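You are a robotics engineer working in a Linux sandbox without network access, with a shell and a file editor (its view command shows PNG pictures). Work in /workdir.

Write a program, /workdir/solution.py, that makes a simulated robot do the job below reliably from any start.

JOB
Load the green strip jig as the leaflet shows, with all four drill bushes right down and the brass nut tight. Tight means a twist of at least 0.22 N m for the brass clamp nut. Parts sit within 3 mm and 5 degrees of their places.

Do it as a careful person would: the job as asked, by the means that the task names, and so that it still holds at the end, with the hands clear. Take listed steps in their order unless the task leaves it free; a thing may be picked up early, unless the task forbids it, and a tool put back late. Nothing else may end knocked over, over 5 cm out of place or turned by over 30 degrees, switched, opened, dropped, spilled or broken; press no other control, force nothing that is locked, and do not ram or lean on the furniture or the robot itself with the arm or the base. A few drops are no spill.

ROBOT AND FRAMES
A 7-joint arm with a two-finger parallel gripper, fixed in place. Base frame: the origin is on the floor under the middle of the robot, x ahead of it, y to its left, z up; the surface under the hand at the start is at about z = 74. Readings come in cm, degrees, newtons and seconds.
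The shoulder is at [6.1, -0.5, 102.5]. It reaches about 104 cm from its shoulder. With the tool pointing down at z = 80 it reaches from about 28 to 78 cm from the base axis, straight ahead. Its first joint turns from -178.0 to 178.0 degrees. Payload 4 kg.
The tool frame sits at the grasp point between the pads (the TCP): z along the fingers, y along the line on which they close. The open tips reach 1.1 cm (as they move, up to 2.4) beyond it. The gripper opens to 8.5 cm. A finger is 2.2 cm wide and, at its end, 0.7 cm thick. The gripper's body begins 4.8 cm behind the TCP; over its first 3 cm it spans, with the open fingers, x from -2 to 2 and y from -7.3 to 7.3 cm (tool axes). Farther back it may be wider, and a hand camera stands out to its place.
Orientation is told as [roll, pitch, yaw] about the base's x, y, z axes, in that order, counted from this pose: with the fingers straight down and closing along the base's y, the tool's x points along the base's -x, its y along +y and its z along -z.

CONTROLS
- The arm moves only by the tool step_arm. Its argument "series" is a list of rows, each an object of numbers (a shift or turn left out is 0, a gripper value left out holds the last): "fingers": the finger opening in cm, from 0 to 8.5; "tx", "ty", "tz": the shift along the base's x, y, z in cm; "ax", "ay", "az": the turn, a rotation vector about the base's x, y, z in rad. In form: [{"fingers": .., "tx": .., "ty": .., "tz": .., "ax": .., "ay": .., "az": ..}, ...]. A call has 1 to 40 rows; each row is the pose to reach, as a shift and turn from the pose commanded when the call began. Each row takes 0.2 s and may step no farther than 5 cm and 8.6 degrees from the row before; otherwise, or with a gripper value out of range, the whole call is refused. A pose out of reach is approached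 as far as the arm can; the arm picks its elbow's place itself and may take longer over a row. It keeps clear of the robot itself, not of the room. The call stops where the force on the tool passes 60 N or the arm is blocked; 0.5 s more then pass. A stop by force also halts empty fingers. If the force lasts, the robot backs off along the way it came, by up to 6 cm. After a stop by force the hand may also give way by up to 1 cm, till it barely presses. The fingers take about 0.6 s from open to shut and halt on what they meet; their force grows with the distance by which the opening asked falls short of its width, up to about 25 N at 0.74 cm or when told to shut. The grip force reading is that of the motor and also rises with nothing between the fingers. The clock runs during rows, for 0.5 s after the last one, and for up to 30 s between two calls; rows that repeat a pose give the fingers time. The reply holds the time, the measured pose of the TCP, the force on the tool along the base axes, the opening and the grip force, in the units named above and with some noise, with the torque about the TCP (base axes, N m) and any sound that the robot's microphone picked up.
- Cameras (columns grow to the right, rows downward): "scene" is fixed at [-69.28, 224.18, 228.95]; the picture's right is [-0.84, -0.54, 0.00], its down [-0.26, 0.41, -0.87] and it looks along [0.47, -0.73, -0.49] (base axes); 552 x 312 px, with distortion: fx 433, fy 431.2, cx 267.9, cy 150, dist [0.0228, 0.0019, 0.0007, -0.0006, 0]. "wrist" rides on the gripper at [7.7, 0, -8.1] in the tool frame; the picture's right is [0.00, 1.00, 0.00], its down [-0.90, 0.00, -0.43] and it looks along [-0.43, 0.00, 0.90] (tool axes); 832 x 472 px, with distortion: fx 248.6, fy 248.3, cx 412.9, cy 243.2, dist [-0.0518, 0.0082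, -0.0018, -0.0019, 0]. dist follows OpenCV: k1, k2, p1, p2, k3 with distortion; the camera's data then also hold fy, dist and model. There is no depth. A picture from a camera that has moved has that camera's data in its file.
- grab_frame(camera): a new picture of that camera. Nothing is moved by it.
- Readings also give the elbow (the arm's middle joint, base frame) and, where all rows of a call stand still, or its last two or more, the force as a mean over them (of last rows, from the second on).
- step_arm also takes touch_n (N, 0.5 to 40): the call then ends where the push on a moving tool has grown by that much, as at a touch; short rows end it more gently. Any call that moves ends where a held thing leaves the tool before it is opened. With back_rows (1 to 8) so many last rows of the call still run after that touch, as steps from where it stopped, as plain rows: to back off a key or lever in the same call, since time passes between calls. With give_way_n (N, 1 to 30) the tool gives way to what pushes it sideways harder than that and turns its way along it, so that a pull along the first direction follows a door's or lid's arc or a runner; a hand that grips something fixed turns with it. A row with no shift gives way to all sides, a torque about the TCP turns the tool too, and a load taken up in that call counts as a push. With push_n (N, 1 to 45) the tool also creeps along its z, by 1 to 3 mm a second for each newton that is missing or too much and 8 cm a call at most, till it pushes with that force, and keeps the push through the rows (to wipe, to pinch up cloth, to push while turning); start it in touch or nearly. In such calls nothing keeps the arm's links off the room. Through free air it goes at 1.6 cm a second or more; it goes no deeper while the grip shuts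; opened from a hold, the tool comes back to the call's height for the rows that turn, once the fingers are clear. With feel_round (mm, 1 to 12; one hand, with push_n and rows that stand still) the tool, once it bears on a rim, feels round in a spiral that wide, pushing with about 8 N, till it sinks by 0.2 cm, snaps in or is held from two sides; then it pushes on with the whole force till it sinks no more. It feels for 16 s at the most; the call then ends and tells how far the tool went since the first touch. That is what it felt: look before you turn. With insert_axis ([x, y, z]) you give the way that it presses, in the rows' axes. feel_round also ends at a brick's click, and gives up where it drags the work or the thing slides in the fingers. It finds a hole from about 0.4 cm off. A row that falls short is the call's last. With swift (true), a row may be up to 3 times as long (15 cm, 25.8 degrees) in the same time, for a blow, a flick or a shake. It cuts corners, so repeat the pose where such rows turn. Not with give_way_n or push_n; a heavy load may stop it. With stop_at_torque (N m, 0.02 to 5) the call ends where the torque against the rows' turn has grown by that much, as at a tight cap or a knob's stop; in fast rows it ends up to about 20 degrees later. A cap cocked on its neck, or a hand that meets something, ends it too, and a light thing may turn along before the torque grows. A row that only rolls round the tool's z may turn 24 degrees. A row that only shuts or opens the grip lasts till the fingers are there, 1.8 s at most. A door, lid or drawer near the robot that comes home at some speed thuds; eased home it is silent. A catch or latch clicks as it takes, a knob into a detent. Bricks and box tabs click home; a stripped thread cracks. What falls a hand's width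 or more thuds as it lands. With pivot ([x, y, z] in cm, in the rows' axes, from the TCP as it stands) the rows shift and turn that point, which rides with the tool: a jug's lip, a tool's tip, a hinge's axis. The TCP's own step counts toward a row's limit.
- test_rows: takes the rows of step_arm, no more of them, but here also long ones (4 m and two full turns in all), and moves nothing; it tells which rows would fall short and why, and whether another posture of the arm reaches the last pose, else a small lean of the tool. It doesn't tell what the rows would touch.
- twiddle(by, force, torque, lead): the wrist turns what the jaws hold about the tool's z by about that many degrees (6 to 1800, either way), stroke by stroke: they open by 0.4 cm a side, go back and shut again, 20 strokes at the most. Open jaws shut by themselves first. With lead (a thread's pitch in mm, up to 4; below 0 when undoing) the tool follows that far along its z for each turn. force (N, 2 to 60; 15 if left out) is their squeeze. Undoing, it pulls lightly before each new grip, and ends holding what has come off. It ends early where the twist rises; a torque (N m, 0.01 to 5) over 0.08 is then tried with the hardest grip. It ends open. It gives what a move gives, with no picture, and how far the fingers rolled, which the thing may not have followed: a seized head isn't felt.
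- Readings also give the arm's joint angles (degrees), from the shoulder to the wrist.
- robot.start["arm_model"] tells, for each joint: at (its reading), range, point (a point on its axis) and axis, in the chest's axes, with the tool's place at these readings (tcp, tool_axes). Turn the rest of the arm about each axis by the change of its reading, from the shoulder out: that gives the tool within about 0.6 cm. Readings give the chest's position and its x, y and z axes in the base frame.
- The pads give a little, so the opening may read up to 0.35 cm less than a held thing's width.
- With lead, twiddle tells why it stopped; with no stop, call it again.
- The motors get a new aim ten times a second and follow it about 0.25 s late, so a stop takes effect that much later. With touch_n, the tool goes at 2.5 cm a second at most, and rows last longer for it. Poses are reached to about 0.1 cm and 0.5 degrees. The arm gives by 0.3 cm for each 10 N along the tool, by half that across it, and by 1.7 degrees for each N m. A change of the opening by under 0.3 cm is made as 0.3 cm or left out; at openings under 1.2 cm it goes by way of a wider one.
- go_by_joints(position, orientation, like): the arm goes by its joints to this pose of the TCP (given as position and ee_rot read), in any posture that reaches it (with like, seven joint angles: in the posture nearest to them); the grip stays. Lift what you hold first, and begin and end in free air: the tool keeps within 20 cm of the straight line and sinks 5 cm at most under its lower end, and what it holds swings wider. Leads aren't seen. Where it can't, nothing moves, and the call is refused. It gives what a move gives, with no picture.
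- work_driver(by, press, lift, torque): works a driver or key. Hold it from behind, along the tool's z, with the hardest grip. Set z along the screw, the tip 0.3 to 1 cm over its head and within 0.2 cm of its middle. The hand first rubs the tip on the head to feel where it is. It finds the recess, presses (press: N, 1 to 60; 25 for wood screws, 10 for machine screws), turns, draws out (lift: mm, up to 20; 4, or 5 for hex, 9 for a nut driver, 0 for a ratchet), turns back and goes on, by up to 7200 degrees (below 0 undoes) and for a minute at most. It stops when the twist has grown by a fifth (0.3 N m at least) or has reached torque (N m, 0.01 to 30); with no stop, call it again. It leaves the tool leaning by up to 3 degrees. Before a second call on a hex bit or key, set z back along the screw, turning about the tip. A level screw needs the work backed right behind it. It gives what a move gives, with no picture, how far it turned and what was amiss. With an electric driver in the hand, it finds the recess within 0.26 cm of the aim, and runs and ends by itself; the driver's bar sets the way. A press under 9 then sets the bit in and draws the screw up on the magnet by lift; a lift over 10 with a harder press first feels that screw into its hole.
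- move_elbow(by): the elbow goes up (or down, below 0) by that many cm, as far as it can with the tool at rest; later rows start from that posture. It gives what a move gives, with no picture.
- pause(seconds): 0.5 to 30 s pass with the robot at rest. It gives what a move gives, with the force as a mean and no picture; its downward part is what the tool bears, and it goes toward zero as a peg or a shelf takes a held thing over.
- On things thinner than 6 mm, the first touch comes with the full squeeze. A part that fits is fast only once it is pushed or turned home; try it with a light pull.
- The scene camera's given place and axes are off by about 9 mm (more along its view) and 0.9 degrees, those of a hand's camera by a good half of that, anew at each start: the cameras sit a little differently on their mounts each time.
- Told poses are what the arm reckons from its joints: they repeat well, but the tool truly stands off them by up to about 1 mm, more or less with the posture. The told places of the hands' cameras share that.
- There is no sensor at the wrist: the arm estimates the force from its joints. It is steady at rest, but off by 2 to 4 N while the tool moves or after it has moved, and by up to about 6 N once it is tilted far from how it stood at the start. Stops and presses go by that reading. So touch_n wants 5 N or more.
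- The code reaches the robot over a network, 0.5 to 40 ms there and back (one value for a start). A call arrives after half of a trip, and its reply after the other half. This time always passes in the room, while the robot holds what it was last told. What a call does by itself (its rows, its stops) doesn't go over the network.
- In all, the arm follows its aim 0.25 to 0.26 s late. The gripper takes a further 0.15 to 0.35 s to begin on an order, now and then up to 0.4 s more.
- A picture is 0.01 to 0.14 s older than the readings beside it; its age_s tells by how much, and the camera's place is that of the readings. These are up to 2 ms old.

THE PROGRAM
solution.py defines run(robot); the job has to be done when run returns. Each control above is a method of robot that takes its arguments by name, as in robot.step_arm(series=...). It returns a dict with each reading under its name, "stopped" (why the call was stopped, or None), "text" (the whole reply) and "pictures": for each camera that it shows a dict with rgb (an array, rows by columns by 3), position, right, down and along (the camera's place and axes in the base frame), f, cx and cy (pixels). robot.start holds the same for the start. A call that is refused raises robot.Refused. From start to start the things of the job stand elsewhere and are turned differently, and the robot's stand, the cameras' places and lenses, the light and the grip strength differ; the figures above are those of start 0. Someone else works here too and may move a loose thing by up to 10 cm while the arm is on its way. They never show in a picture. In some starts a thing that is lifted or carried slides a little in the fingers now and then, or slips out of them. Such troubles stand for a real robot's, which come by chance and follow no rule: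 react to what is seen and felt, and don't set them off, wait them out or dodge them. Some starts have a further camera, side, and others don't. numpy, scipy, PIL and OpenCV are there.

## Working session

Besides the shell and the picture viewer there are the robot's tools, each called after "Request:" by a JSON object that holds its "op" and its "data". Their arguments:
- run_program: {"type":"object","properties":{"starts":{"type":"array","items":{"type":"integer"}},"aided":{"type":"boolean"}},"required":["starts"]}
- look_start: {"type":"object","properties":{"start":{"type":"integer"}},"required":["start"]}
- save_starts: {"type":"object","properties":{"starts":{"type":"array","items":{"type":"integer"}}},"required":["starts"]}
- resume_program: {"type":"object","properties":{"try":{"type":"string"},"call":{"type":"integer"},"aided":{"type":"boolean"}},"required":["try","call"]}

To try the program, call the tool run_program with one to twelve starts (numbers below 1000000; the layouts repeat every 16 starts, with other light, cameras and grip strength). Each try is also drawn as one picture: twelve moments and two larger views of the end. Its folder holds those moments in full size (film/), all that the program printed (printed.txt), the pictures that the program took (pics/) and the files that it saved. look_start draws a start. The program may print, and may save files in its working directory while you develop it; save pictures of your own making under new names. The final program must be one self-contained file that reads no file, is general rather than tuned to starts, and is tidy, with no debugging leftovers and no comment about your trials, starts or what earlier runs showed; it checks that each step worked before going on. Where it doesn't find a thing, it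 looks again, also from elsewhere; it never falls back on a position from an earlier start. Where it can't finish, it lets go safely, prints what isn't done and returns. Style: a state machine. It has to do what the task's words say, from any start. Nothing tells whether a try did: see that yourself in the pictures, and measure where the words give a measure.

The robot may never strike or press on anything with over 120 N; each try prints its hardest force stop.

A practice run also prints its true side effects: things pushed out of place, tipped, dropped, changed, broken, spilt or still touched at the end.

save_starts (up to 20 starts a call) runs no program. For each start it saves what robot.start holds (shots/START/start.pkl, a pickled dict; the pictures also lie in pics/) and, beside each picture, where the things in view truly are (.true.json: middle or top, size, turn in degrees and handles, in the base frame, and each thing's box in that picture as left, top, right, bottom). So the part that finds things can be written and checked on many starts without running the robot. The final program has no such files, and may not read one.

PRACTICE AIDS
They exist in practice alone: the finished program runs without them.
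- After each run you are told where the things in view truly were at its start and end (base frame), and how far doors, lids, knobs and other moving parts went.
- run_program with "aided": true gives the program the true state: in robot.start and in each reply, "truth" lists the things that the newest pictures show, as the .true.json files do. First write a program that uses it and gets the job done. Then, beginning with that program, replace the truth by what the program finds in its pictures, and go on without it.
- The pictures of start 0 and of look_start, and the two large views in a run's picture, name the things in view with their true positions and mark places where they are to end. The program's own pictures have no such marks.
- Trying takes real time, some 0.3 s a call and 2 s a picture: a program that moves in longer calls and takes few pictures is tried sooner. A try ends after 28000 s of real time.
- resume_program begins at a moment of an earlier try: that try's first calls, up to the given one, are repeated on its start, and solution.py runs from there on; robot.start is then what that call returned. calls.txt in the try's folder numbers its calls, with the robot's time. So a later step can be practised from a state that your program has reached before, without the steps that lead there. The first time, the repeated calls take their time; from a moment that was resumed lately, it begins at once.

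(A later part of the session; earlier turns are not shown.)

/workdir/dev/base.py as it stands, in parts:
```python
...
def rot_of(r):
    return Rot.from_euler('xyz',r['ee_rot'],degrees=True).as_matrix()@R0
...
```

```bash
cd /workdir && python3 - <<'E'
import pickle,numpy as np,json,sys,cv2
sys.path.insert(0,'dev')
from base import *
ims=[]
for s in list(range(16))+[16, 17, 18, 19, 20, 21, 23, 37, 40, 43, 100, 1001, 5002, 77777, 123456, 999999]:
    d=pickle.load(open(f'shots/{s}/start.pkl','rb'))
    w=d['pictures']['wrist']; R=rot_of(d)
    t=json.load(open(f'shots/{s}/pics/000_wrist.true.json'))['things']
    print(s,s%16,d['position'],w['rgb'].shape[:2],w['f'],w['cx'],w['dist'][0],np.round(R.T@(w['position']-d['position']),2),np.round(R.T@w['along'],3),list(d['pictures']),t[0]['centre'],w['rgb'].mean((0,1)).round())
    if s>=16: ims.append(cv2.resize(w['rgb'][:,:,::-1],(416,236),interpolation=cv2.INTER_AREA))
cv2.imwrite('dev/v.png',np.vstack([np.hstack(ims[i:i+4]) for i in range(0,16,4)]))
E
```

```text
0 0 [48.58, 24.26, 103.49] (472, 832) 248.6 412.9 -0.0518 [ 7.78  0.02 -8.16] [-0.431  0.001  0.902] ['scene', 'wrist'] [54.3, 31.0, 74.6] [125. 100.  73.]
1 1 [40.93, 20.92, 110.94] (472, 832) 248.6 412.9 -0.0518 [ 7.71  0.07 -8.15] [-0.43   0.001  0.903] ['scene', 'wrist'] [56.5, 15.7, 74.6] [134. 114.  94.]
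2 2 [20.65, 31.45, 110.03] (472, 832) 248.6 412.9 -0.0518 [ 7.69  0.11 -8.14] [-0.431 -0.     0.902] ['scene', 'wrist'] [41.8, 29.3, 74.6] [142. 129. 115.]
3 3 [41.82, 19.1, 108.91] (472, 832) 248.6 412.9 -0.0518 [ 7.73  0.03 -8.13] [-0.431 -0.001  0.902] ['scene', 'wrist'] [48.6, 39.8, 74.6] [111.  87.  61.]
4 4 [45.97, -1.24, 109.27] (472, 832) 248.6 412.9 -0.0518 [ 7.71  0.03 -8.17] [-0.43   0.001  0.903] ['scene', 'wrist'] [45.9, 28.9, 74.6] [141. 110.  73.]
5 5 [49.4, -22.66, 106.22] (472, 832) 248.6 412.9 -0.0518 [ 7.62 -0.05 -8.17] [-0.428 -0.001  0.904] ['scene', 'wrist'] [53.6, 17.6, 74.6] [150. 133. 115.]
6 6 [43.66, 14.52, 107.32] (472, 832) 248.6 412.9 -0.0518 [ 7.72  0.08 -8.14] [-0.431 -0.     0.902] ['scene', 'wrist'] [67.2, 49.2, 74.6] [120. 100.  77.]
7 7 [2.6, -37.53, 107.54] (472, 832) 248.6 412.9 -0.0518 [ 7.74  0.07 -8.15] [-0.429 -0.002  0.903] ['scene', 'wrist'] [49.3, -50.5, 74.6] [136. 123. 108.]
8 8 [48.28, 20.45, 101.32] (472, 832) 248.6 412.9 -0.0518 [ 7.56  0.08 -8.1 ] [-0.431  0.001  0.902] ['scene', 'wrist'] [45.7, 41.8, 74.6] [132. 103.  71.]
9 9 [38.77, 24.79, 111.87] (472, 832) 248.6 412.9 -0.0518 [ 7.8   0.06 -8.12] [-0.431 -0.001  0.902] ['scene', 'wrist'] [46.2, 1.4, 74.6] [117. 101.  85.]
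10 10 [44.25, -12.64, 106.93] (472, 832) 248.6 412.9 -0.0518 [ 7.64 -0.04 -8.15] [-0.431  0.     0.903] ['scene', 'wrist', 'side'] [57.0, 32.0, 74.6] [114.  95.  69.]
11 11 [44.44, 10.79, 111.89] (472, 832) 248.6 412.9 -0.0518 [ 7.74 -0.06 -8.13] [-0.43  -0.001  0.903] ['scene', 'wrist'] [56.4, 52.6, 74.6] [120.  95.  67.]
12 12 [46.25, 28.56, 103.79] (472, 832) 248.6 412.9 -0.0518 [ 7.67 -0.04 -8.15] [-0.431 -0.001  0.902] ['scene', 'wrist'] [55.7, 43.9, 74.6] [122. 101.  73.]
13 13 [21.57, 40.56, 108.23] (472, 832) 248.6 412.9 -0.0518 [ 7.66 -0.06 -8.14] [-0.43   0.     0.903] ['scene', 'wrist'] [39.1, 37.7, 74.6] [119. 103.  84.]
14 14 [38.77, 24.72, 111.81] (472, 832) 248.6 412.9 -0.0518 [ 7.77  0.05 -8.13] [-0.43   0.002  0.903] ['scene', 'wrist'] [40.0, 22.4, 74.6] [107.  87.  64.]
15 15 [46.4, 23.76, 110.93] (472, 832) 248.6 412.9 -0.0518 [ 7.65  0.05 -8.15] [-0.43  -0.001  0.903] ['scene', 'wrist', 'side'] [56.1, 40.5, 74.6] [122. 109.  88.]
16 0 [44.87, 10.36, 108.99] (472, 832) 248.6 412.9 -0.0518 [ 7.66 -0.07 -8.17] [-0.429 -0.     0.903] ['scene', 'wrist'] [54.3, 31.0, 74.6] [133. 109.  78.]
17 1 [41.8, -4.37, 110.07] (472, 832) 248.6 412.9 -0.0518 [ 7.77 -0.06 -8.13] [-0.431 -0.001  0.903] ['scene', 'wrist'] [56.5, 15.7, 74.6] [120.  99.  77.]
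18 2 [35.49, 24.22, 108.22] (472, 832) 248.6 412.9 -0.0518 [ 7.62 -0.07 -8.15] [-0.432  0.     0.902] ['scene', 'wrist'] [41.8, 29.3, 74.6] [97. 82. 62.]
19 3 [44.56, 5.2, 105.2] (472, 832) 248.6 412.9 -0.0518 [ 7.61 -0.04 -8.12] [-0.429  0.     0.903] ['scene', 'wrist'] [48.6, 39.8, 74.6] [105.  88.  67.]
20 4 [44.38, -31.28, 106.12] (472, 832) 248.6 412.9 -0.0518 [ 7.76 -0.03 -8.14] [-0.432 -0.002  0.902] ['scene', 'wrist'] [45.9, 28.9, 74.6] [144. 113.  80.]
21 5 [44.63, 11.1, 111.84] (472, 832) 248.6 412.9 -0.0518 [ 7.68 -0.13 -8.12] [-0.431  0.     0.903] ['scene', 'wrist', 'side'] [53.6, 17.6, 74.6] [140. 117.  88.]
23 7 [11.9, -35.7, 110.73] (472, 832) 248.6 412.9 -0.0518 [ 7.76  0.02 -8.14] [-0.431  0.     0.903] ['scene', 'wrist', 'side'] [49.3, -50.5, 74.6] [135. 111.  85.]
37 5 [49.3, -22.83, 106.51] (472, 832) 248.6 412.9 -0.0518 [ 7.74  0.04 -8.14] [-0.429 -0.001  0.903] ['scene', 'wrist'] [53.6, 17.6, 74.6] [118.  92.  64.]
40 8 [37.96, 25.94, 111.81] (472, 832) 248.6 412.9 -0.0518 [ 7.63  0.01 -8.16] [-0.43   0.001  0.903] ['scene', 'wrist'] [45.7, 41.8, 74.6] [123.  99.  73.]
43 11 [34.18, 30.7, 102.93] (472, 832) 248.6 412.9 -0.0518 [ 7.77 -0.05 -8.13] [-0.431  0.001  0.902] ['scene', 'wrist'] [56.4, 52.6, 74.6] [114. 100.  80.]
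100 4 [47.83, -25.81, 101.34] (472, 832) 248.6 412.9 -0.0518 [ 7.67 -0.05 -8.18] [-0.431  0.     0.903] ['scene', 'wrist'] [45.9, 28.9, 74.6] [132. 113.  83.]
1001 9 [44.88, 9.96, 111.8] (472, 832) 248.6 412.9 -0.0518 [ 7.66  0.07 -8.18] [-0.43   0.002  0.903] ['scene', 'wrist'] [46.2, 1.4, 74.6] [121.  93.  67.]
5002 10 [41.26, -20.28, 109.05] (472, 832) 248.6 412.9 -0.0518 [ 7.62 -0.04 -8.17] [-0.43   0.002  0.903] ['scene', 'wrist'] [57.0, 32.0, 74.6] [118. 102.  81.]
77777 1 [51.14, 0.93, 104.23] (472, 832) 248.6 412.9 -0.0518 [ 7.74  0.09 -8.14] [-0.43  -0.001  0.903] ['scene', 'wrist'] [56.5, 15.7, 74.6] [122.  98.  70.]
123456 0 [34.93, 30.01, 106.84] (472, 832) 248.6 412.9 -0.0518 [ 7.69  0.08 -8.13] [-0.432 -0.001  0.902] ['scene', 'wrist'] [54.3, 31.0, 74.6] [116.  94.  71.]
999999 15 [41.3, -20.25, 108.58] (472, 832) 248.6 412.9 -0.0518 [ 7.63  0.04 -8.14] [-0.43  -0.002  0.903] ['scene', 'wrist'] [56.1, 40.5, 74.6] [129. 110.  86.]
```

View /workdir/dev/v.png

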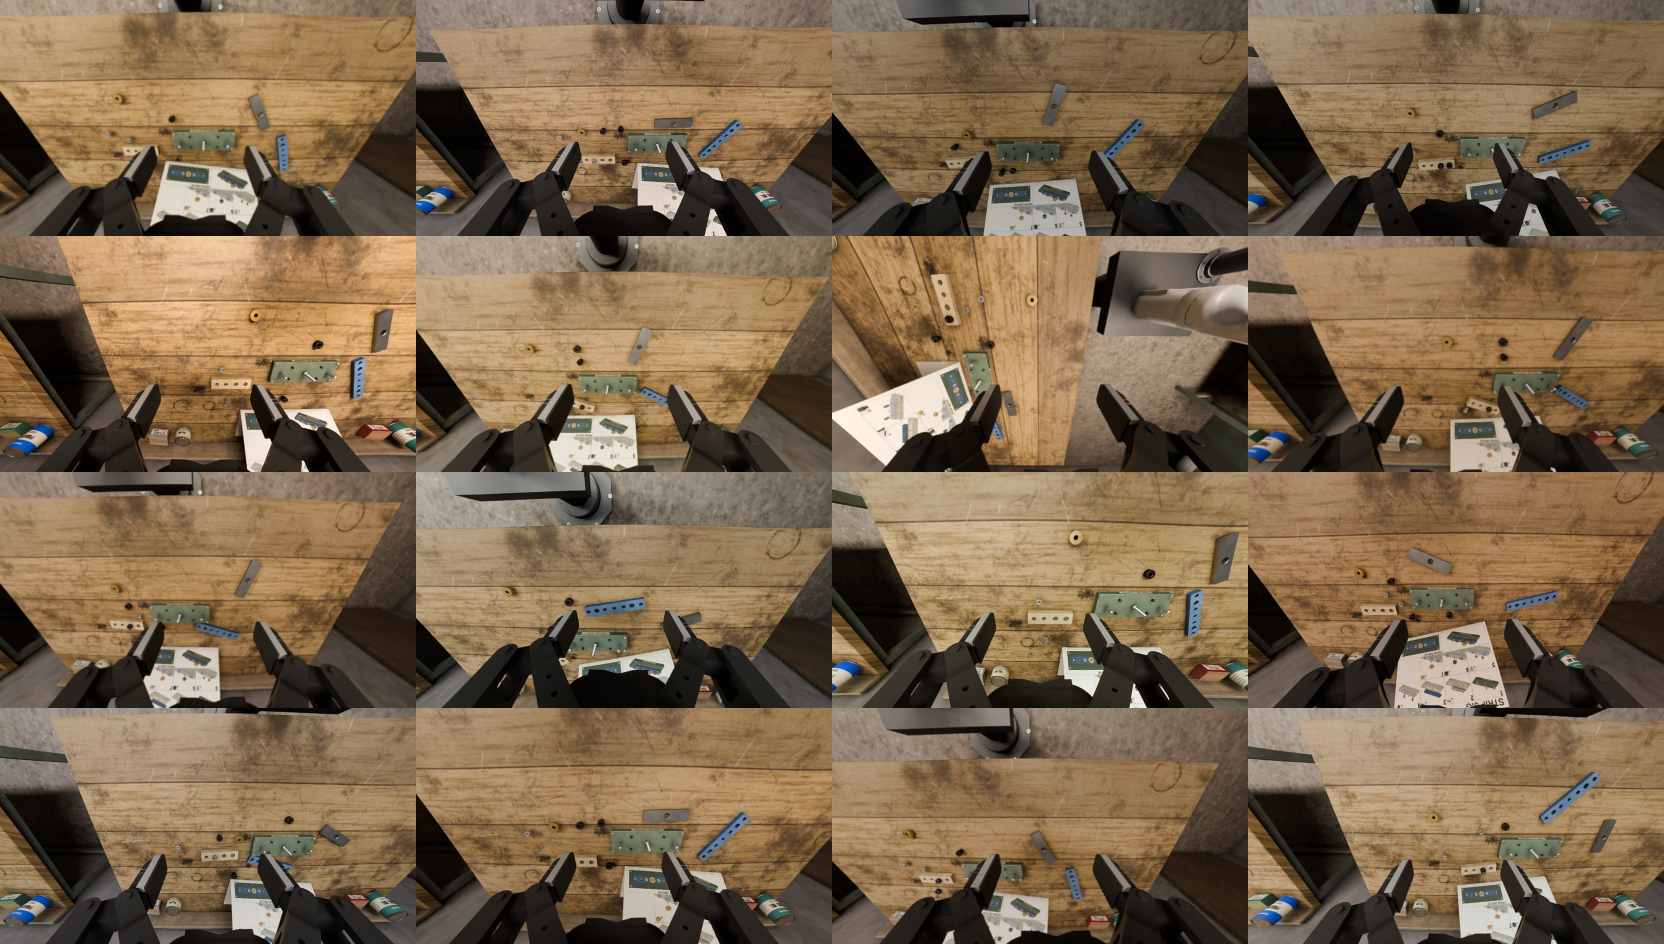

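```bash
cd /workdir && cat > dev/base.py <<'E'
import numpy as np, cv2, pickle
from scipy.spatial.transform import Rotation as Rot
R0=np.diag([-1.,1.,-1.])
def rot_of(r):
    return Rot.from_euler('xyz',r['ee_rot'],degrees=True).as_matrix()@R0
def down(yaw=0,pitch=0,roll=0):
    return Rot.from_euler('z',yaw,degrees=True).as_matrix()@Rot.from_euler('xy',[roll,pitch],degrees=True).as_matrix()@R0
class Arm:
    def __init__(s,robot):
        s.r=robot; s.last=robot.start; s.p=np.array(robot.start['position'],float); s.R=rot_of(robot.start); s.n=0
    def rows(s,p,R,step=4.5,ang=8,fingers=None):
        d=np.array(p,float)-s.p; rv=Rot.from_matrix(R@s.R.T).as_rotvec()
        n=int(max(1,np.ceil(np.linalg.norm(d)/step),np.ceil(np.degrees(np.linalg.norm(rv))/ang)))
        out=[]
        for i in range(1,n+1):
            k=i/n
            row=dict(tx=d[0]*k,ty=d[1]*k,tz=d[2]*k,ax=rv[0]*k,ay=rv[1]*k,az=rv[2]*k)
            if fingers is not None: row['fingers']=fingers
            out.append({a:float(b) for a,b in row.items()})
        return out
    def go(s,p,R=None,step=4.5,fingers=None,hold=0,quiet=False,**kw):
        R=s.R if R is None else R
        rows=s.rows(p,R,step,fingers=fingers)
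        rows+= [rows[-1]]*hold
        r=s.r.step_arm(series=rows,**kw); s.last=r
        if r['stopped'] or np.linalg.norm(np.array(r['position'])-p)>0.7:
            s.p=np.array(r['position'],float); s.R=rot_of(r)
        else:
            s.p=np.array(p,float); s.R=R
        if not quiet: print('go',np.round(p,2),'->',r['position'],r['ee_rot'],r['wrist_force'],r['grip_width'],r['grip_force'],r['stopped'],r['joint angles'])
        return r
    def snap(s,name=None):
        r=s.r.grab_frame(camera='wrist')
        pickle.dump(dict(pic=r['pictures']['wrist'],reading={k:v for k,v in s.last.items() if k!='pictures'},truth=r.get('truth')),open(f'snap_{name or "%02d"%s.n}.pkl','wb')); s.n+=1
        return r
E
cat dev/base.py > solution.py; cat >> solution.py <<'E'
def run(robot):
    a=Arm(robot)
    def v(p,yaw,pitch=0,roll=0,**k):
        a.go(p,down(yaw,pitch,roll),hold=2,**k); a.snap()
    v([58,12,100],-45)
    v([62,10,98],-90)
    v([58,10,98],-135)
    v([56,10,96],-180)
    v([62,10,88],-180)
    v([64,8,86],-135)
    v([65,7,86],-90)
    v([65,-2,86],-90)
    v([65,2,86],-90,20)
    v([62,10,86],-90,0,-25)
    v([66,4,86],-90,-25)
    v([58,-5,82],-90)
    v([56,-2,80],-90,-35)
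    v([65,-22,83],-90)
    v([65,-21,80],-90,-35)
    v([48,-23,82],-90)
    v([48,-20,80],-90,-35)
    v([71,-20,83],-90)
    v([76,-22,82],-90,0,-25)
    v([60,0,92],-90)
    v([54,26,84],-90)
    v([54,28,82],-150)
    v([66,40,86],-90,0,-20)
    v([58,20,92],-180)
    v([62,18,90],130)
    v([65,13,86],90)
    v([65,22,86],90)
    v([66,16,86],90,-25)
    for w in (6,4,2,0):
        a.go(a.p,fingers=w,hold=5); a.snap()
E
```

```text
(no output)
```

Request:
{"op": "run_program", "data": {"starts": [0]}}

```text
start 0: the program ran to its end; ended at 67 s after 64 calls; force stops 0; side effects: none; picture: runs/004_start0/film.png
truly, at the start (base frame, cm): steel wear strip middle [54.3, 31.0, 74.6], turned 28.0 degrees; blue bush plate middle [74.4, 45.5, 74.7], turned 19.0 degrees; large drill bush middle [56.0, -1.7, 75.3], turned -137.0 degrees; large drill bush middle [71.0, -15.2, 75.9], turned -90.0 degrees; small drill bush middle [65.3, -20.2, 75.3], turned -15.0 degrees; small drill bush middle [62.7, -28.0, 75.3], turned 170.0 degrees; clamp collar middle [80.5, -20.4, 74.7], turned 169.0 degrees; brass clamp nut middle [48.2, -20.1, 74.9], turned 122.0 degrees
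truly, at the end (base frame, cm): steel wear strip middle [54.3, 31.0, 74.6], turned 28.0 degrees; blue bush plate middle [74.4, 45.5, 74.7], turned 19.0 degrees; leaflet middle [90.6, 11.8, 87.3], turned -99.0 degrees; drill bush block middle [71.0, -17.0, 74.9], turned -90.0 degrees
.3, 0.7] 8.51 0.1 None [-23.0, 54.7, -5.5, 59.8, 4.9, 65.6, 107.9]
go [ 65 -21  80] -> [64.95, -20.98, 80.05] [0.0, -35.0, -90.2] [-0.3, 0.0, 1.2] 8.51 0.0 None [5.6, 57.1, 17.4, 74.2, 26.7, 50.7, 76.3]
go [ 48 -23  82] -> [47.97, -22.95, 82.06] [0.0, -0.1, -90.0] [0.8, 0.3, 0.7] 8.51 0.0 None [-33.6, 38.5, -7.4, 97.6, 6.8, 44.2, 112.9]
go [ 48 -20  80] -> [48.02, -20.02, 80.0] [-0.2, -34.8, -90.0] [-0.8, 0.9, 0.0] 8.51 0.0 None [16.1, 44.9, 28.5, 112.3, 33.7, 27.9, 64.3]
go [ 71 -20  83] -> [70.95, -19.98, 82.98] [0.0, -0.3, -90.1] [-0.4, 0.0, -0.3] 8.51 0.1 None [-18.4, 63.0, -4.4, 41.4, 4.3, 75.6, 105.3]
go [ 76 -22  82] -> [72.25, -20.48, 82.82] [-6.4, 0.1, -90.1] [-0.2, 0.8, 1.0] 8.51 0.0 None [-16.5, 80.5, -0.1, 1.9, 1.8, 103.7, 106.8]
go [60  0 92] -> [59.96, -0.04, 91.93] [-0.1, -0.1, -90.0] [0.0, 1.0, 1.0] 8.51 0.1 None [1.5, 37.2, 2.9, 77.5, -1.8, 65.5, 91.6]
go [54 26 84] -> [53.94, 25.99, 83.91] [-0.2, -0.1, -90.0] [-0.6, -0.4, 0.2] 8.51 0.0 None [29.6, 43.5, 2.3, 81.8, -1.9, 55.0, 63.1]
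go [54 28 82] -> [53.96, 28.01, 81.93] [0.1, -0.4, -149.8] [-0.7, 0.3, 0.2] 8.51 0.0 None [39.5, 46.8, 16.7, 80.6, -14.6, 55.0, 10.9]
go [66 40 86] -> [62.14, 36.15, 84.57] [-13.9, -2.2, -108.7] [-0.8, -0.2, 0.4] 8.51 0.1 None [29.0, 79.3, 15.6, 2.2, -24.6, 109.5, 40.5]
go [58 20 92] -> [58.01, 20.0, 92.02] [-0.1, -0.2, -179.9] [-1.0, 0.0, -0.3] 8.51 0.0 None [40.5, 42.8, 37.9, 74.0, -26.2, 72.0, -1.9]
go [62 18 90] -> [61.98, 18.05, 90.02] [0.2, -0.1, 130.0] [-0.2, 0.3, 0.5] 8.51 0.1 None [39.7, 50.6, 48.0, 67.7, -36.2, 76.5, -44.6]
go [65 13 86] -> [65.02, 13.02, 86.0] [0.0, -0.2, 89.9] [-0.5, -0.1, 0.3] 8.51 0.1 None [35.7, 57.3, 54.6, 66.8, -45.0, 76.5, -75.4]
go [65 22 86] -> [64.97, 22.03, 86.03] [0.0, -0.2, 90.0] [-0.1, 0.1, -0.6] 8.51 0.1 None [40.9, 59.8, 53.3, 59.1, -45.0, 79.4, -86.5]
go [66 16 86] -> [65.94, 16.01, 86.06] [0.0, -25.0, 89.9] [0.2, 0.2, 0.3] 8.51 0.1 None [22.3, 55.3, 42.3, 69.4, -60.3, 78.5, -62.8]
go [66. 16. 86.] -> [65.94, 16.02, 86.06] [0.0, -24.9, 89.9] [0.4, 0.4, 0.4] 6.01 0.0 None [22.3, 55.3, 42.3, 69.4, -60.3, 78.5, -62.8]
go [66. 16. 86.] -> [65.94, 16.02, 86.06] [0.0, -24.9, 89.9] [0.2, 0.2, 0.1] 3.99 0.1 None [22.3, 55.3, 42.3, 69.4, -60.3, 78.5, -62.8]
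go [66. 16. 86.] -> [65.94, 16.02, 86.06] [0.0, -24.9, 89.9] [0.4, -0.1, 0.3] 2.01 0.2 None [22.3, 55.3, 42.3, 69.4, -60.3, 78.5, -62.8]
go [66. 16. 86.] -> [65.94, 16.02, 86.06] [0.0, -24.9, 89.9] [0.5, 0.3, 0.2] 0.0 19.2 None [22.3, 55.3, 42.3, 69.4, -60.3, 78.5, -62.8]
```

```bash
cd /workdir; cat > dev/sheet.py <<'E'
import sys,cv2,numpy as np,glob
files=sys.argv[3:]; cols=int(sys.argv[1]); sc=float(sys.argv[2])
ims=[]
for f in files:
    im=cv2.imread(f); im=cv2.resize(im,None,fx=sc,fy=sc,interpolation=cv2.INTER_AREA)
    cv2.putText(im,f.split('/')[-1][:12],(4,14),0,0.5,(0,255,255),1); ims.append(im)
while len(ims)%cols: ims.append(ims[0]*0)
cv2.imwrite('/workdir/dev/v.png',np.vstack([np.hstack(ims[i:i+cols]) for i in range(0,len(ims),cols)]))
E
python3 dev/sheet.py 4 0.5 $(ls runs/004_start0/pics/*wrist.png | tail -n +2 | head -28)
python3 - <<'E'
import pickle,numpy as np,sys,glob
sys.path.insert(0,'dev')
from base import *
for f in sorted(glob.glob('runs/004_start0/snap*pkl')):
    d=pickle.load(open(f,'rb')); w=d['pic']; r=d['reading']; R=rot_of(r)
    print(f[-6:-4],np.round(R.T@(w['position']-r['position']),2),np.round(R.T@w['along'],4),np.round(R.T@w['right'],4),w['age_s'])
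E
```

```text
00 [ 7.76 -0.03 -8.15] [-4.304e-01  5.000e-04  9.027e-01] [ 6.000e-04  9.999e-01 -3.000e-04] 0.034
01 [ 7.72 -0.09 -8.13] [-0.4299  0.001   0.9029] [ 1.9e-03  1.0e+00 -1.0e-04] 0.037
02 [ 7.66 -0.08 -8.18] [-0.4293  0.0015  0.9032] [ 1.8e-03  1.0e+00 -8.0e-04] 0.041
03 [ 7.59  0.   -8.16] [-4.297e-01  6.000e-04  9.030e-01] [0.0013 1.     0.    ] 0.044
04 [ 7.62 -0.04 -8.14] [-0.4297  0.001   0.903 ] [ 1.7e-03  1.0e+00 -2.0e-04] 0.017
05 [ 7.67 -0.06 -8.14] [-4.302e-01 -5.000e-04  9.028e-01] [4.e-04 1.e+00 8.e-04] 0.043
06 [ 7.71 -0.07 -8.14] [-0.4298 -0.      0.903 ] [4.e-04 1.e+00 1.e-04] 0.037
07 [ 7.71 -0.09 -8.15] [-4.308e-01  8.000e-04  9.025e-01] [ 1.4e-03  1.0e+00 -2.0e-04] 0.044
08 [ 7.7  -0.06 -8.16] [-4.299e-01  3.000e-04  9.028e-01] [1.3e-03 1.0e+00 3.0e-04] 0.016
09 [ 7.72 -0.06 -8.12] [-4.305e-01  5.000e-04  9.026e-01] [ 3.e-04  1.e+00 -5.e-04] 0.028
10 [ 7.66 -0.09 -8.17] [-0.4298 -0.      0.9029] [6.e-04 1.e+00 3.e-04] 0.032
11 [ 7.71 -0.07 -8.14] [-4.294e-01 -4.000e-04  9.032e-01] [6.e-04 1.e+00 7.e-04] 0.048
12 [ 7.68 -0.1  -8.15] [-0.4297  0.002   0.903 ] [ 0.0011  1.     -0.0016] 0.042
13 [ 7.69 -0.07 -8.18] [-4.300e-01  4.000e-04  9.029e-01] [ 2.e-04  1.e+00 -5.e-04] 0.023
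14 [ 7.69 -0.09 -8.16] [-0.4296  0.0013  0.903 ] [ 4.0e-04  1.0e+00 -1.4e-03] 0.027
15 [ 7.7  -0.06 -8.15] [-4.308e-01  5.000e-04  9.025e-01] [ 5.e-04  1.e+00 -3.e-04] 0.031
16 [ 7.72 -0.08 -8.14] [-0.431   0.001   0.9024] [ 1.0e-04  1.0e+00 -1.1e-03] 0.026
17 [ 7.69 -0.08 -8.14] [-0.4301  0.0013  0.9029] [ 9.e-04  1.e+00 -1.e-03] 0.035
18 [ 7.69 -0.05 -8.12] [-0.4293  0.0016  0.9031] [ 0.0015  1.     -0.001 ] 0.015
19 [ 7.72 -0.07 -8.15] [-4.299e-01  2.000e-04  9.029e-01] [1.3e-03 1.0e+00 6.0e-04] 0.028
20 [ 7.71 -0.08 -8.14] [-0.4308  0.0014  0.9025] [ 1.6e-03  1.0e+00 -7.0e-04] 0.03
21 [ 7.6  -0.06 -8.13] [-0.4293  0.0014  0.9031] [ 0.0013  1.     -0.001 ] 0.042
22 [ 7.69 -0.1  -8.14] [-0.431   0.0012  0.9024] [ 1.5e-03  1.0e+00 -6.0e-04] 0.044
23 [ 7.6   0.04 -8.12] [-0.431   0.      0.9024] [5.e-04 1.e+00 1.e-04] 0.029
24 [ 7.63  0.07 -8.14] [-0.4308  0.      0.9025] [5.0000e-04 1.0001e+00 1.0000e-04] 0.031
25 [ 7.68  0.08 -8.18] [-0.43    0.0016  0.9028] [ 1.5e-03  1.0e+00 -9.0e-04] 0.035
26 [ 7.67  0.06 -8.16] [-4.299e-01  7.000e-04  9.029e-01] [ 2.e-04  1.e+00 -6.e-04] 0.042
27 [ 7.68  0.05 -8.14] [-0.4293  0.0014  0.9032] [ 0.001   1.     -0.0011] 0.047
28 [ 7.69  0.05 -8.13] [-0.4308  0.0015  0.9025] [ 0.0011  1.     -0.0012] 0.017
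29 [ 7.69  0.05 -8.13] [-0.4308  0.0015  0.9025] [ 0.0011  1.     -0.0012] 0.044
30 [ 7.69  0.05 -8.13] [-0.4308  0.0015  0.9025] [ 0.0011  1.     -0.0012] 0.037
31 [ 7.69  0.05 -8.13] [-0.4308  0.0015  0.9025] [ 0.0011  1.     -0.0012] 0.04
```

View /workdir/dev/v.png

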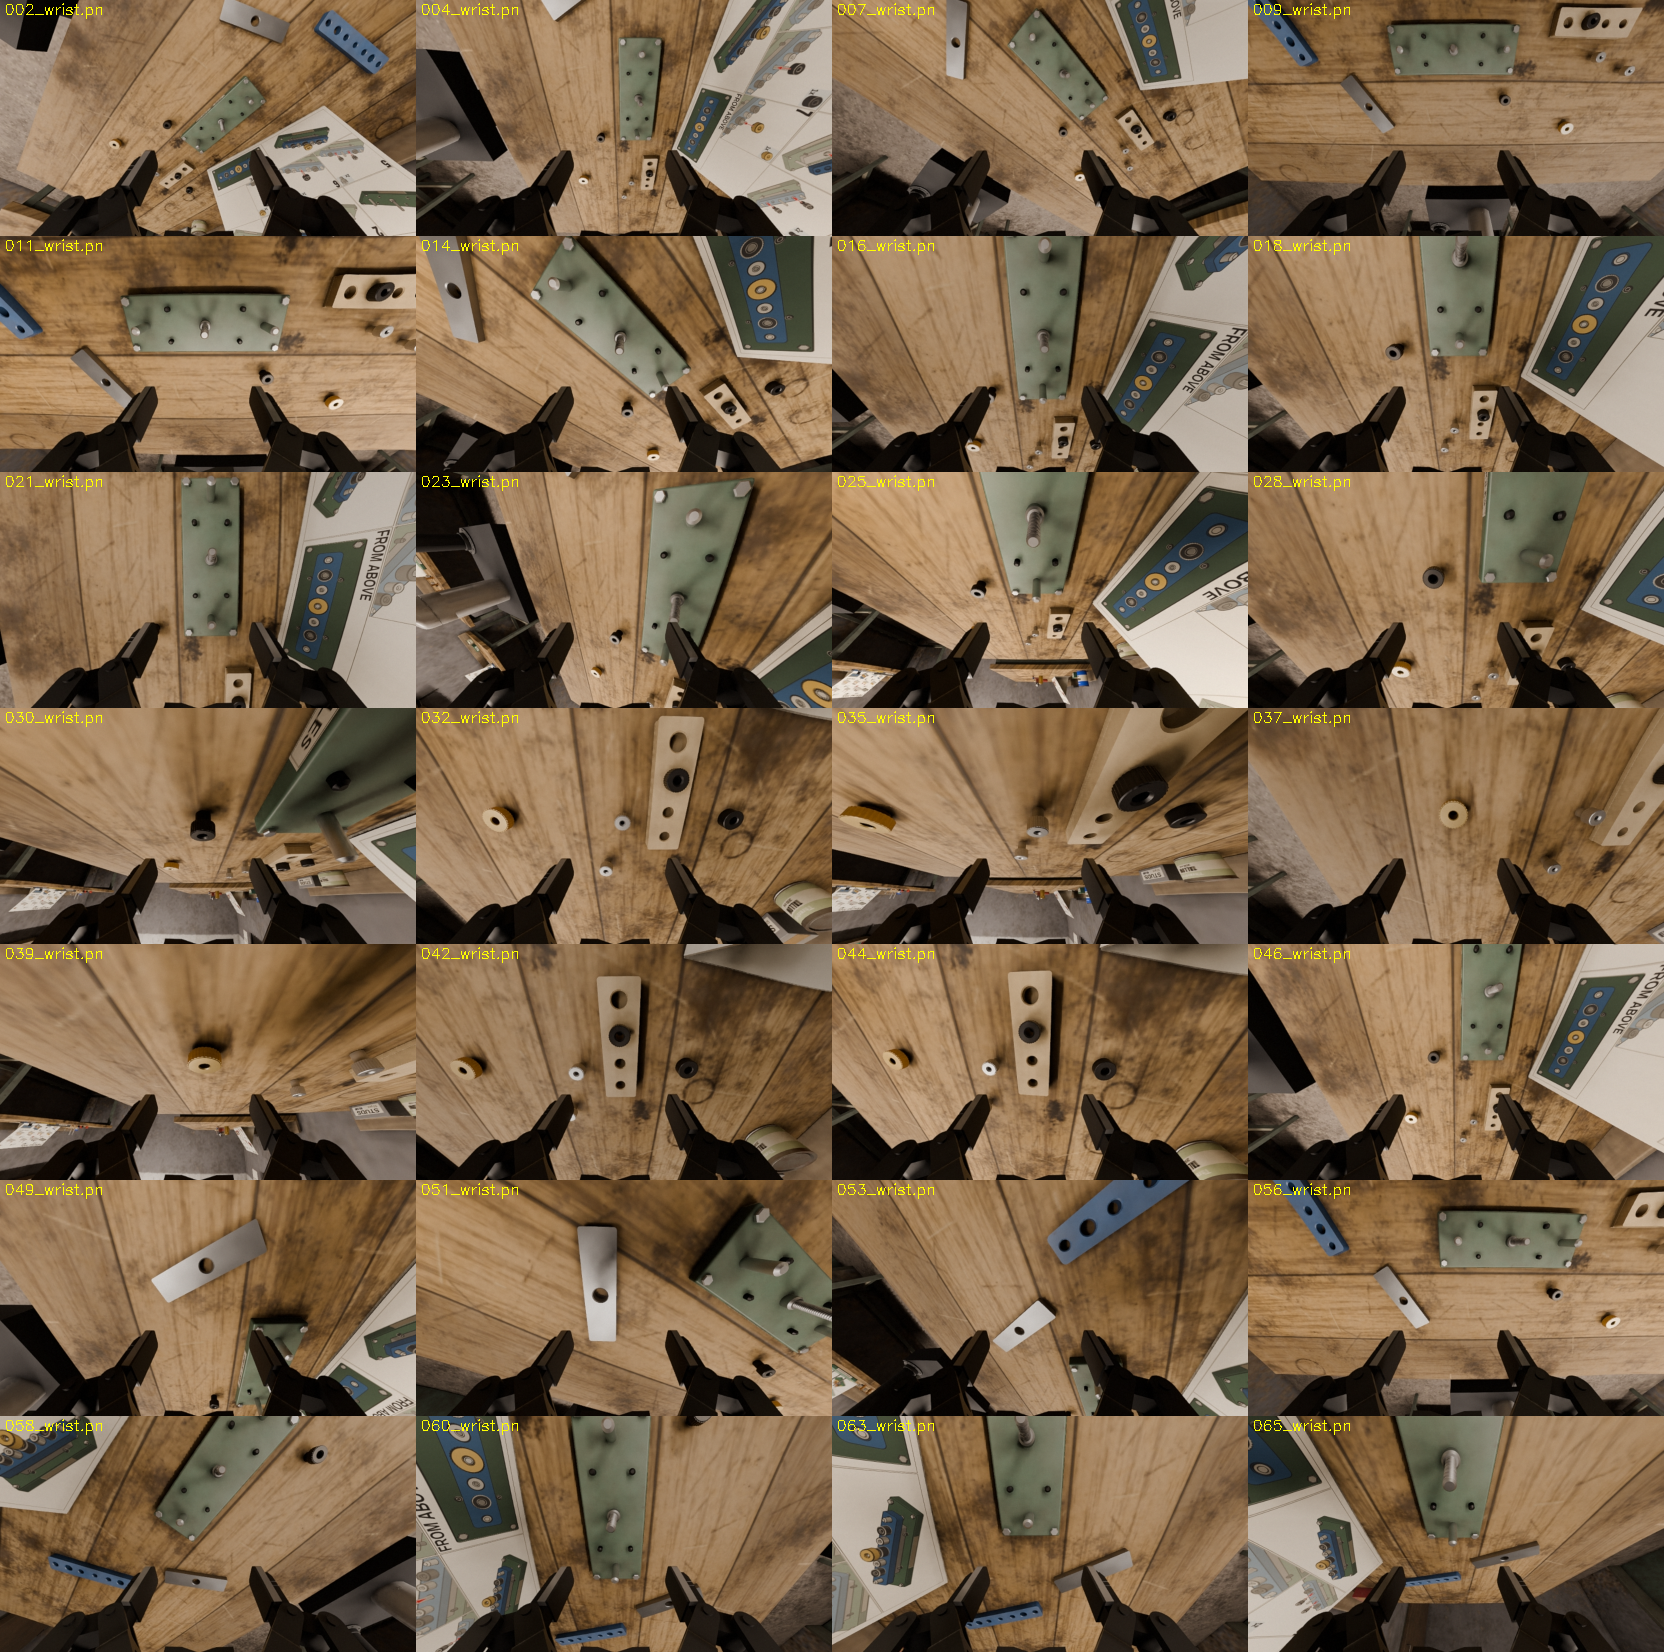

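```bash
cd /workdir && cat > dev/cam.py <<'E'
import numpy as np, cv2, pickle, glob
from scipy.spatial.transform import Rotation as Rot
from scipy.optimize import least_squares
class View:
    def __init__(s,pic,mount=np.zeros(6)):
        s.rgb=pic['rgb']; s.pic=pic
        M=np.column_stack([pic['right'],pic['down'],pic['along']]); s.R0=Rot.from_matrix(M).as_matrix(); s.p0=np.array(pic['position'],float)
        s.K=np.array([[pic['f'],0,pic['cx']],[0,pic.get('fy',pic['f']),pic['cy']],[0,0,1.]]); s.d=np.array(pic['dist'],float)
        s.set(mount)
    def set(s,m):
        s.R=s.R0@Rot.from_rotvec(m[3:6]).as_matrix(); s.p=s.p0+s.R0@m[:3]
    def proj(s,P):
        Q=(np.asarray(P,float)-s.p)@s.R
        z=np.maximum(Q[...,2],1e-3); x=Q[...,0]/z; y=Q[...,1]/z
        r2=np.minimum(x*x+y*y,9); k1,k2,p1,p2,k3=s.d; k=1+r2*(k1+r2*(k2+r2*k3))
        xd=x*k+2*p1*x*y+p2*(r2+2*x*x); yd=y*k+p1*(r2+2*y*y)+2*p2*x*y
        return np.stack([xd*s.K[0,0]+s.K[0,2],yd*s.K[1,1]+s.K[1,2]],-1)
    def local(s,uv):
        uv=np.asarray(uv,float)
        n=cv2.undistortPointsIter(uv.reshape(-1,1,2),s.K,s.d,None,None,(3,30,1e-7)).reshape(uv.shape)
        return np.concatenate([n,np.ones(n.shape[:-1]+(1,))],-1)
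    def ray(s,uv): return s.local(uv)@s.R.T
    def onz(s,uv,z):
        d=s.ray(uv); return s.p+d*((z-s.p[2])/d[...,2:3])
    def ortho(s,x0,y0,w,h,res,z,img=None):
        X,Y=np.meshgrid(x0+res*np.arange(w),y0+res*np.arange(h))
        uv=s.proj(np.stack([X,Y,np.full_like(X,z)],-1)).astype(np.float32)
        H,W=s.rgb.shape[:2]
        ok=(uv[...,0]>1)&(uv[...,0]<W-2)&(uv[...,1]>1)&(uv[...,1]<H-2)
        return cv2.remap(s.rgb if img is None else img,uv[...,0],uv[...,1],cv2.INTER_CUBIC),ok,uv
def load(run):
    return [pickle.load(open(f,'rb')) for f in sorted(glob.glob(f'/workdir/runs/{run}/snap*pkl'))]
E
cat > dev/cal1.py <<'E'
import sys; sys.path.insert(0,'/workdir/dev')
from cam import *
import itertools,time
D=load('004_start0')[:28]; V=[View(d['pic']) for d in D]
x0,y0,res=25,-45,0.08; w,h=800,1300
def prep(v):
    g=cv2.cvtColor(v.rgb,cv2.COLOR_RGB2GRAY)
    im,ok,uv=v.ortho(x0,y0,w,h,res,74,g)
    X,Y=np.meshgrid(x0+res*np.arange(w),y0+res*np.arange(h))
    ok&=np.hypot(X-v.p[0],Y-v.p[1])<1.3*(v.p[2]-74)
    ok&=uv[...,1]<290
    f=np.log(im.astype(np.float32)+8); f=cv2.GaussianBlur(f,(0,0),1.0)-cv2.GaussianBlur(f,(0,0),8)
    return np.clip(f*500+128,0,255).astype(np.uint8),cv2.erode(ok.astype(np.uint8),np.ones((41,41),np.uint8))
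m=np.zeros(7); 
for it in range(3):
    for v in V: v.set(m)
    P=[prep(v) for v in V]
    obs=[]
    for i,j in itertools.combinations(range(len(V)),2):
        mask=P[i][1]&P[j][1]
        if mask.sum()<5000: continue
        pts=cv2.goodFeaturesToTrack(P[i][0],60,0.01,20,mask=mask,blockSize=15)
        if pts is None: continue
        q,st,_=cv2.calcOpticalFlowPyrLK(P[i][0],P[j][0],pts,None,winSize=(31,31),maxLevel=2 if it==0 else 0)
        for a,b,s in zip(pts[:,0],q[:,0],st[:,0]):
            if not s: continue
            A=cv2.getRectSubPix(P[i][0],(31,31),tuple(a)); B=cv2.getRectSubPix(P[j][0],(31,31),tuple(np.clip(b,0,[w-1,h-1]).astype(float)))
            if np.corrcoef(A.ravel(),B.ravel())[0,1]<0.85: continue
            obs.append((i,j,V[i].local(V[i].proj([x0+res*a[0],y0+res*a[1],74])),V[j].local(V[j].proj([x0+res*b[0],y0+res*b[1],74]))))
    I=np.array([o[0] for o in obs]);J=np.array([o[1] for o in obs]);A=np.array([o[2] for o in obs]);B=np.array([o[3] for o in obs])
    R0=np.array([v.R0 for v in V]);p0=np.array([v.p0 for v in V])
    def hit(m,I,A,off=None):
        R=R0@Rot.from_rotvec(m[3:6]).as_matrix(); p=p0+R0@m[:3]
        if off is not None: p=p+off
        d=np.einsum('nij,nj->ni',R[I],A); return (p[I]+d*((74+m[6]-p[I,2])/d[:,2])[:,None])[:,:2]
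    f=lambda m:(hit(m,I,A)-hit(m,J,B)).ravel()
    r=least_squares(f,m,loss='cauchy',f_scale=0.03); m=r.x
    print(len(obs),m[:3].round(3),np.degrees(m[3:6]).round(3),m[6].round(3),np.median(np.abs(r.fun)))
# per view offsets
def g(x):
    off=x[7:].reshape(-1,3); return np.concatenate([(hit(x,I,A,off)-hit(x,J,B,off)).ravel(),off.ravel()*0.5])
r=least_squares(g,np.concatenate([m,np.zeros(3*len(V))]),loss='cauchy',f_scale=0.03)
x=r.x;print(x[:3].round(3),np.degrees(x[3:6]).round(3),x[6].round(3),np.median(np.abs(r.fun)))
for k,o in enumerate(x[7:].reshape(-1,3)): print(k,o.round(3),(I==k).sum()+(J==k).sum(),D[k]['reading']['position'])
np.save('/workdir/dev/m004.npy',m)
pickle.dump((I,J,A,B,R0,p0),open('/workdir/dev/obs004.pkl','wb'))
E
time python3 dev/cal1.py
```

```text
6095 [ 0.389 -0.323  0.481] [-0.159 -0.4    0.304] 0.002 0.029212100088156667
6430 [ 0.389 -0.322  0.481] [-0.159 -0.399  0.303] 0.003 0.027177227379368674
6407 [ 0.389 -0.321  0.481] [-0.159 -0.401  0.304] 0.004 0.02723311021142738
[ 1.976 -2.613 10.362] [-0.565  3.546 -8.125] 9.676 5.853705338232373e-06
0 [  8.546  -9.336 -14.015] 732 [58.01, 12.03, 100.0]
1 [-1.1000e-02 -7.5310e+00 -1.2014e+01] 718 [62.04, 9.99, 98.05]
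2 [  0.637  -4.517 -12.077] 884 [57.98, 10.02, 98.06]
3 [  2.432   0.011 -10.   ] 869 [55.99, 10.04, 96.01]
4 [-3.589 -0.036 -1.971] 617 [61.98, 10.05, 88.0]
5 [-5.367 -2.522 -0.016] 522 [63.99, 8.0, 86.01]
6 [-2.975 -4.543  0.039] 644 [64.99, 7.01, 85.98]
7 [-2.987  4.461 -0.01 ] 530 [65.0, -1.99, 86.01]
8 [-2.993  0.008 -2.044] 670 [64.99, 2.01, 86.0]
9 [ 1.138 -7.533  0.633] 531 [62.02, 9.99, 85.98]
10 [-3.937  0.006  2.137] 380 [65.99, 3.99, 85.99]
11 [3.985 7.442 3.954] 343 [58.0, -4.97, 82.06]
12 [6.007 6.78  8.799] 57 [56.01, -1.94, 79.99]
13 [-2.92  24.48   2.951] 197 [64.93, -22.0, 83.02]
14 [-2.951 25.807  8.739] 23 [64.95, -20.98, 80.05]
15 [14.022 25.441  3.949] 155 [47.97, -22.95, 82.06]
16 [13.991 24.82   8.8  ] 22 [48.02, -20.02, 80.0]
17 [-8.952 22.481  3.062] 207 [70.95, -19.98, 82.98]
18 [-10.013  22.956   3.405] 196 [72.25, -20.48, 82.82]
19 [ 2.057  2.499 -5.913] 655 [59.96, -0.04, 91.93]
20 [  8.072 -23.51    2.115] 331 [53.94, 25.99, 83.91]
21 [  4.229 -21.03    4.127] 225 [53.96, 28.01, 81.93]
22 [ -1.185 -32.849   2.044] 193 [62.14, 36.15, 84.57]
23 [ 0.412 -9.92  -5.96 ] 698 [58.01, 20.0, 92.02]
24 [-0.041 -4.424 -4.007] 743 [61.98, 18.05, 90.02]
25 [ 0.969  0.634 -0.004] 684 [65.02, 13.02, 86.0]
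26 [ 0.986 -8.382 -0.013] 610 [64.97, 22.03, 86.03]
27 [ 0.022 -3.854  2.101] 378 [65.94, 16.01, 86.06]
numpy/lib/_function_base_impl.py:3065: RuntimeWarning: invalid value encountered in divide
  c /= stddev[:, None]
numpy/lib/_function_base_impl.py:3066: RuntimeWarning: invalid value encountered in divide
  c /= stddev[None, :]

real	0m27.994s
user	0m34.714s
sys	0m2.505s
```

```bash
cd /workdir && cat > dev/cal2.py <<'E'
import sys; sys.path.insert(0,'/workdir/dev')
from cam import *
from base import rot_of
D=load('004_start0')[:28]
I,J,A,B,R0,p0=pickle.load(open('/workdir/dev/obs004.pkl','rb'))
m0=np.load('/workdir/dev/m004.npy')
def intr(A,k):
    xy=A[:,:2]; r2=(xy**2).sum(1,keepdims=True)
    xy=xy*(1+k[0]+k[1]*r2+k[4]*r2*r2)+k[2:4]
    return np.c_[xy,np.ones(len(xy))]
def res(m,p0,off=0,rot=None,k=np.zeros(5)):
    R=R0@Rot.from_rotvec(m[3:6]).as_matrix(); p=p0+R0@m[:3]+off
    if rot is not None: R=Rot.from_rotvec(rot).as_matrix()@R
    a=intr(A,k);b=intr(B,k)
    d=np.einsum('nij,nj->ni',R[I],a); P=p[I]+d*((74+m[6]-p[I,2])/d[:,2])[:,None]
    Q=np.einsum('nji,nj->ni',R[J],P-p[J]); return ((Q[:,:2]/Q[:,2:]-b[:,:2])*248).ravel()
def fit(f,x): 
    r=least_squares(f,x,loss='cauchy',f_scale=0.3,x_scale='jac'); return r.x,np.median(np.abs(r.fun))
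x,e=fit(lambda m:res(m,p0),m0); print('cam pos',x.round(4),e)
pt=np.array([d['reading']['position'] for d in D])
Mt=np.array([[0,-.9029,-.4299],[1,0,0],[0,-.4299,.9029]]); 
p1=pt+np.array([R@Mt.T@np.array([7.69,0,-8.14]) for R in R0])
print((p0-p1).round(2))
x,e=fit(lambda m:res(m,p1),m0); print('tool pos',x.round(4),e)
x,e=fit(lambda m:res(m,p0,k=m[7:]),np.r_[m0,np.zeros(5)]); print('intr',x.round(4),e)
n=len(D)
x,e=fit(lambda x:np.r_[res(x,p0,x[7:].reshape(-1,3)),x[7:]*3],np.r_[m0,np.zeros(3*n)]); print('off',x[:7].round(4),e)
for k,o in enumerate(x[7:].reshape(-1,3)): print(k,o.round(3),D[k]['reading']['position'],D[k]['reading']['ee_rot'])
E
time python3 dev/cal2.py
```

```text
cam pos [ 0.3903 -0.3219  0.4779 -0.0029 -0.007   0.0055  0.0054] 0.3662258700104668
[[-0.06  0.03  0.02]
 [-0.08  0.03 -0.01]
 [-0.06  0.02  0.03]
 [-0.1  -0.01  0.02]
 [-0.07  0.02  0.  ]
 [-0.06  0.02  0.01]
 [-0.07  0.02  0.  ]
 [-0.07  0.01  0.02]
 [-0.05  0.    0.03]
 [-0.06  0.02  0.01]
 [-0.09 -0.01  0.03]
 [-0.08  0.02 -0.  ]
 [-0.08 -0.01  0.01]
 [-0.07 -0.    0.04]
 [-0.07  0.01  0.01]
 [-0.05 -0.    0.02]
 [-0.07  0.03 -0.  ]
 [-0.07 -0.    0.  ]
 [-0.03  0.   -0.02]
 [-0.07  0.03  0.01]
 [-0.06  0.01  0.01]
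 [-0.09 -0.   -0.01]
 [-0.08  0.02  0.02]
 [-0.1  -0.04 -0.01]
 [-0.1   0.01  0.01]
 [-0.1   0.01  0.04]
 [-0.07  0.02  0.02]
 [-0.07  0.01 -0.  ]]
tool pos [ 0.3936 -0.3155  0.4784 -0.0026 -0.0066  0.005  -0.0051] 0.34098873989345313
intr [ 3.798e-01 -3.311e-01  4.749e-01 -1.200e-03 -7.700e-03  5.700e-03
  2.500e-03 -4.000e-04 -8.000e-04  1.200e-03  2.000e-03  1.000e-04] 0.35141676024481083
off [ 0.4064 -0.305   0.4807 -0.0023 -0.0071  0.0039  0.0039] 0.19583448562362968
0 [ 0.001 -0.029 -0.012] [58.01, 12.03, 100.0] [-0.1, 0.2, -44.9]
1 [ 0.004 -0.026  0.016] [62.04, 9.99, 98.05] [-0.1, -0.1, -90.0]
2 [ 0.005 -0.023  0.004] [57.98, 10.02, 98.06] [-0.2, 0.0, -135.2]
3 [ 0.042 -0.028  0.013] [55.99, 10.04, 96.01] [-0.2, -0.1, -180.0]
4 [ 0.014 -0.016  0.018] [61.98, 10.05, 88.0] [-0.2, -0.1, -180.0]
5 [-0.005 -0.     0.004] [63.99, 8.0, 86.01] [0.0, 0.2, -134.9]
6 [ 0.007 -0.002 -0.008] [64.99, 7.01, 85.98] [0.1, -0.1, -89.9]
7 [-0.008  0.002 -0.019] [65.0, -1.99, 86.01] [0.1, 0.0, -90.0]
8 [-0.027  0.001 -0.037] [64.99, 2.01, 86.0] [0.0, 19.8, -90.0]
9 [-0.036 -0.006 -0.03 ] [62.02, 9.99, 85.98] [-25.0, 0.1, -90.1]
10 [ 0.006  0.016 -0.021] [65.99, 3.99, 85.99] [-0.2, -24.9, -89.8]
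11 [ 0.01  -0.014  0.   ] [58.0, -4.97, 82.06] [0.3, -0.1, -90.2]
12 [ 0.006  0.021 -0.012] [56.01, -1.94, 79.99] [0.0, -35.0, -90.0]
13 [ 0.004 -0.01  -0.027] [64.93, -22.0, 83.02] [0.1, 0.0, -89.9]
14 [0.007 0.034 0.05 ] [64.95, -20.98, 80.05] [0.0, -35.0, -90.2]
15 [ 0.02  -0.043 -0.038] [47.97, -22.95, 82.06] [0.0, -0.1, -90.0]
16 [ 0.044 -0.007  0.024] [48.02, -20.02, 80.0] [-0.2, -34.8, -90.0]
17 [0.    0.02  0.002] [70.95, -19.98, 82.98] [0.0, -0.3, -90.1]
18 [-0.036  0.032 -0.007] [72.25, -20.48, 82.82] [-6.4, 0.1, -90.1]
19 [ 0.02  -0.034  0.001] [59.96, -0.04, 91.93] [-0.1, -0.1, -90.0]
20 [-0.014  0.016  0.033] [53.94, 25.99, 83.91] [-0.2, -0.1, -90.0]
21 [-0.002  0.026  0.03 ] [53.96, 28.01, 81.93] [0.1, -0.4, -149.8]
22 [-0.064  0.033 -0.018] [62.14, 36.15, 84.57] [-13.9, -2.2, -108.7]
23 [0.004 0.017 0.052] [58.01, 20.0, 92.02] [-0.1, -0.2, -179.9]
24 [ 0.011 -0.005  0.022] [61.98, 18.05, 90.02] [0.2, -0.1, 130.0]
25 [ 0.002  0.012 -0.014] [65.02, 13.02, 86.0] [0.0, -0.2, 89.9]
26 [-0.023  0.007  0.001] [64.97, 22.03, 86.03] [0.0, -0.2, 90.0]
27 [-0.008  0.003 -0.014] [65.94, 16.01, 86.06] [0.0, -25.0, 89.9]
real	0m3.852s
user	0m6.781s
sys	0m0.194s
```

```bash
cd /workdir && cat > dev/meas.py <<'E'
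import sys; sys.path.insert(0,'/workdir/dev')
from cam import *
D=load('004_start0'); m=np.array([0.3903,-0.3219,0.4779,-0.0029,-0.007,0.0055])
V=[View(d['pic'],m) for d in D]
def slab(v,o,ex,ey,w,h,res,grid=1.0,gamma=0.7):
    o=np.array(o,float);ex=np.array(ex,float);ey=np.array(ey,float)
    X,Y=np.meshgrid(np.arange(-w/2,w/2,res),np.arange(-h/2,h/2,res))
    uv=v.proj(o+X[...,None]*ex+Y[...,None]*ey).astype(np.float32)
    im=cv2.remap(v.rgb,uv[...,0],uv[...,1],cv2.INTER_CUBIC)[:,:,::-1]
    im=(255*(im/255.)**gamma).astype(np.uint8)
    if grid:
        for gx in np.arange(-int(w/2/grid),int(w/2/grid)+1)*grid:
            for gy in np.arange(-int(h/2/grid),int(h/2/grid)+1)*grid:
                cv2.circle(im,(int(round((gx+w/2)/res)),int(round((gy+h/2)/res))),1 if gx or gy else 2,(0,0,255),-1)
    return im
def tri(obs):
    A=np.zeros((3,3));b=np.zeros(3)
    for v,uv in obs:
        d=v.ray(np.array(uv,float)); d/=np.linalg.norm(d); M=np.eye(3)-np.outer(d,d); A+=M;b+=M@v.p
    return np.linalg.solve(A,b)
E
python3 - <<'E'
import sys; sys.path.insert(0,'/workdir/dev')
from meas import *
ims=[slab(V[k],[65,10,75.6],[0,1,0],[1,0,0],28,12,0.035) for k in (4,6,25,8,9,5)]
cv2.imwrite('dev/v.png',np.vstack([np.hstack(ims[i:i+2]) for i in (0,2,4)]))
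E
```

```text
(no output)
```

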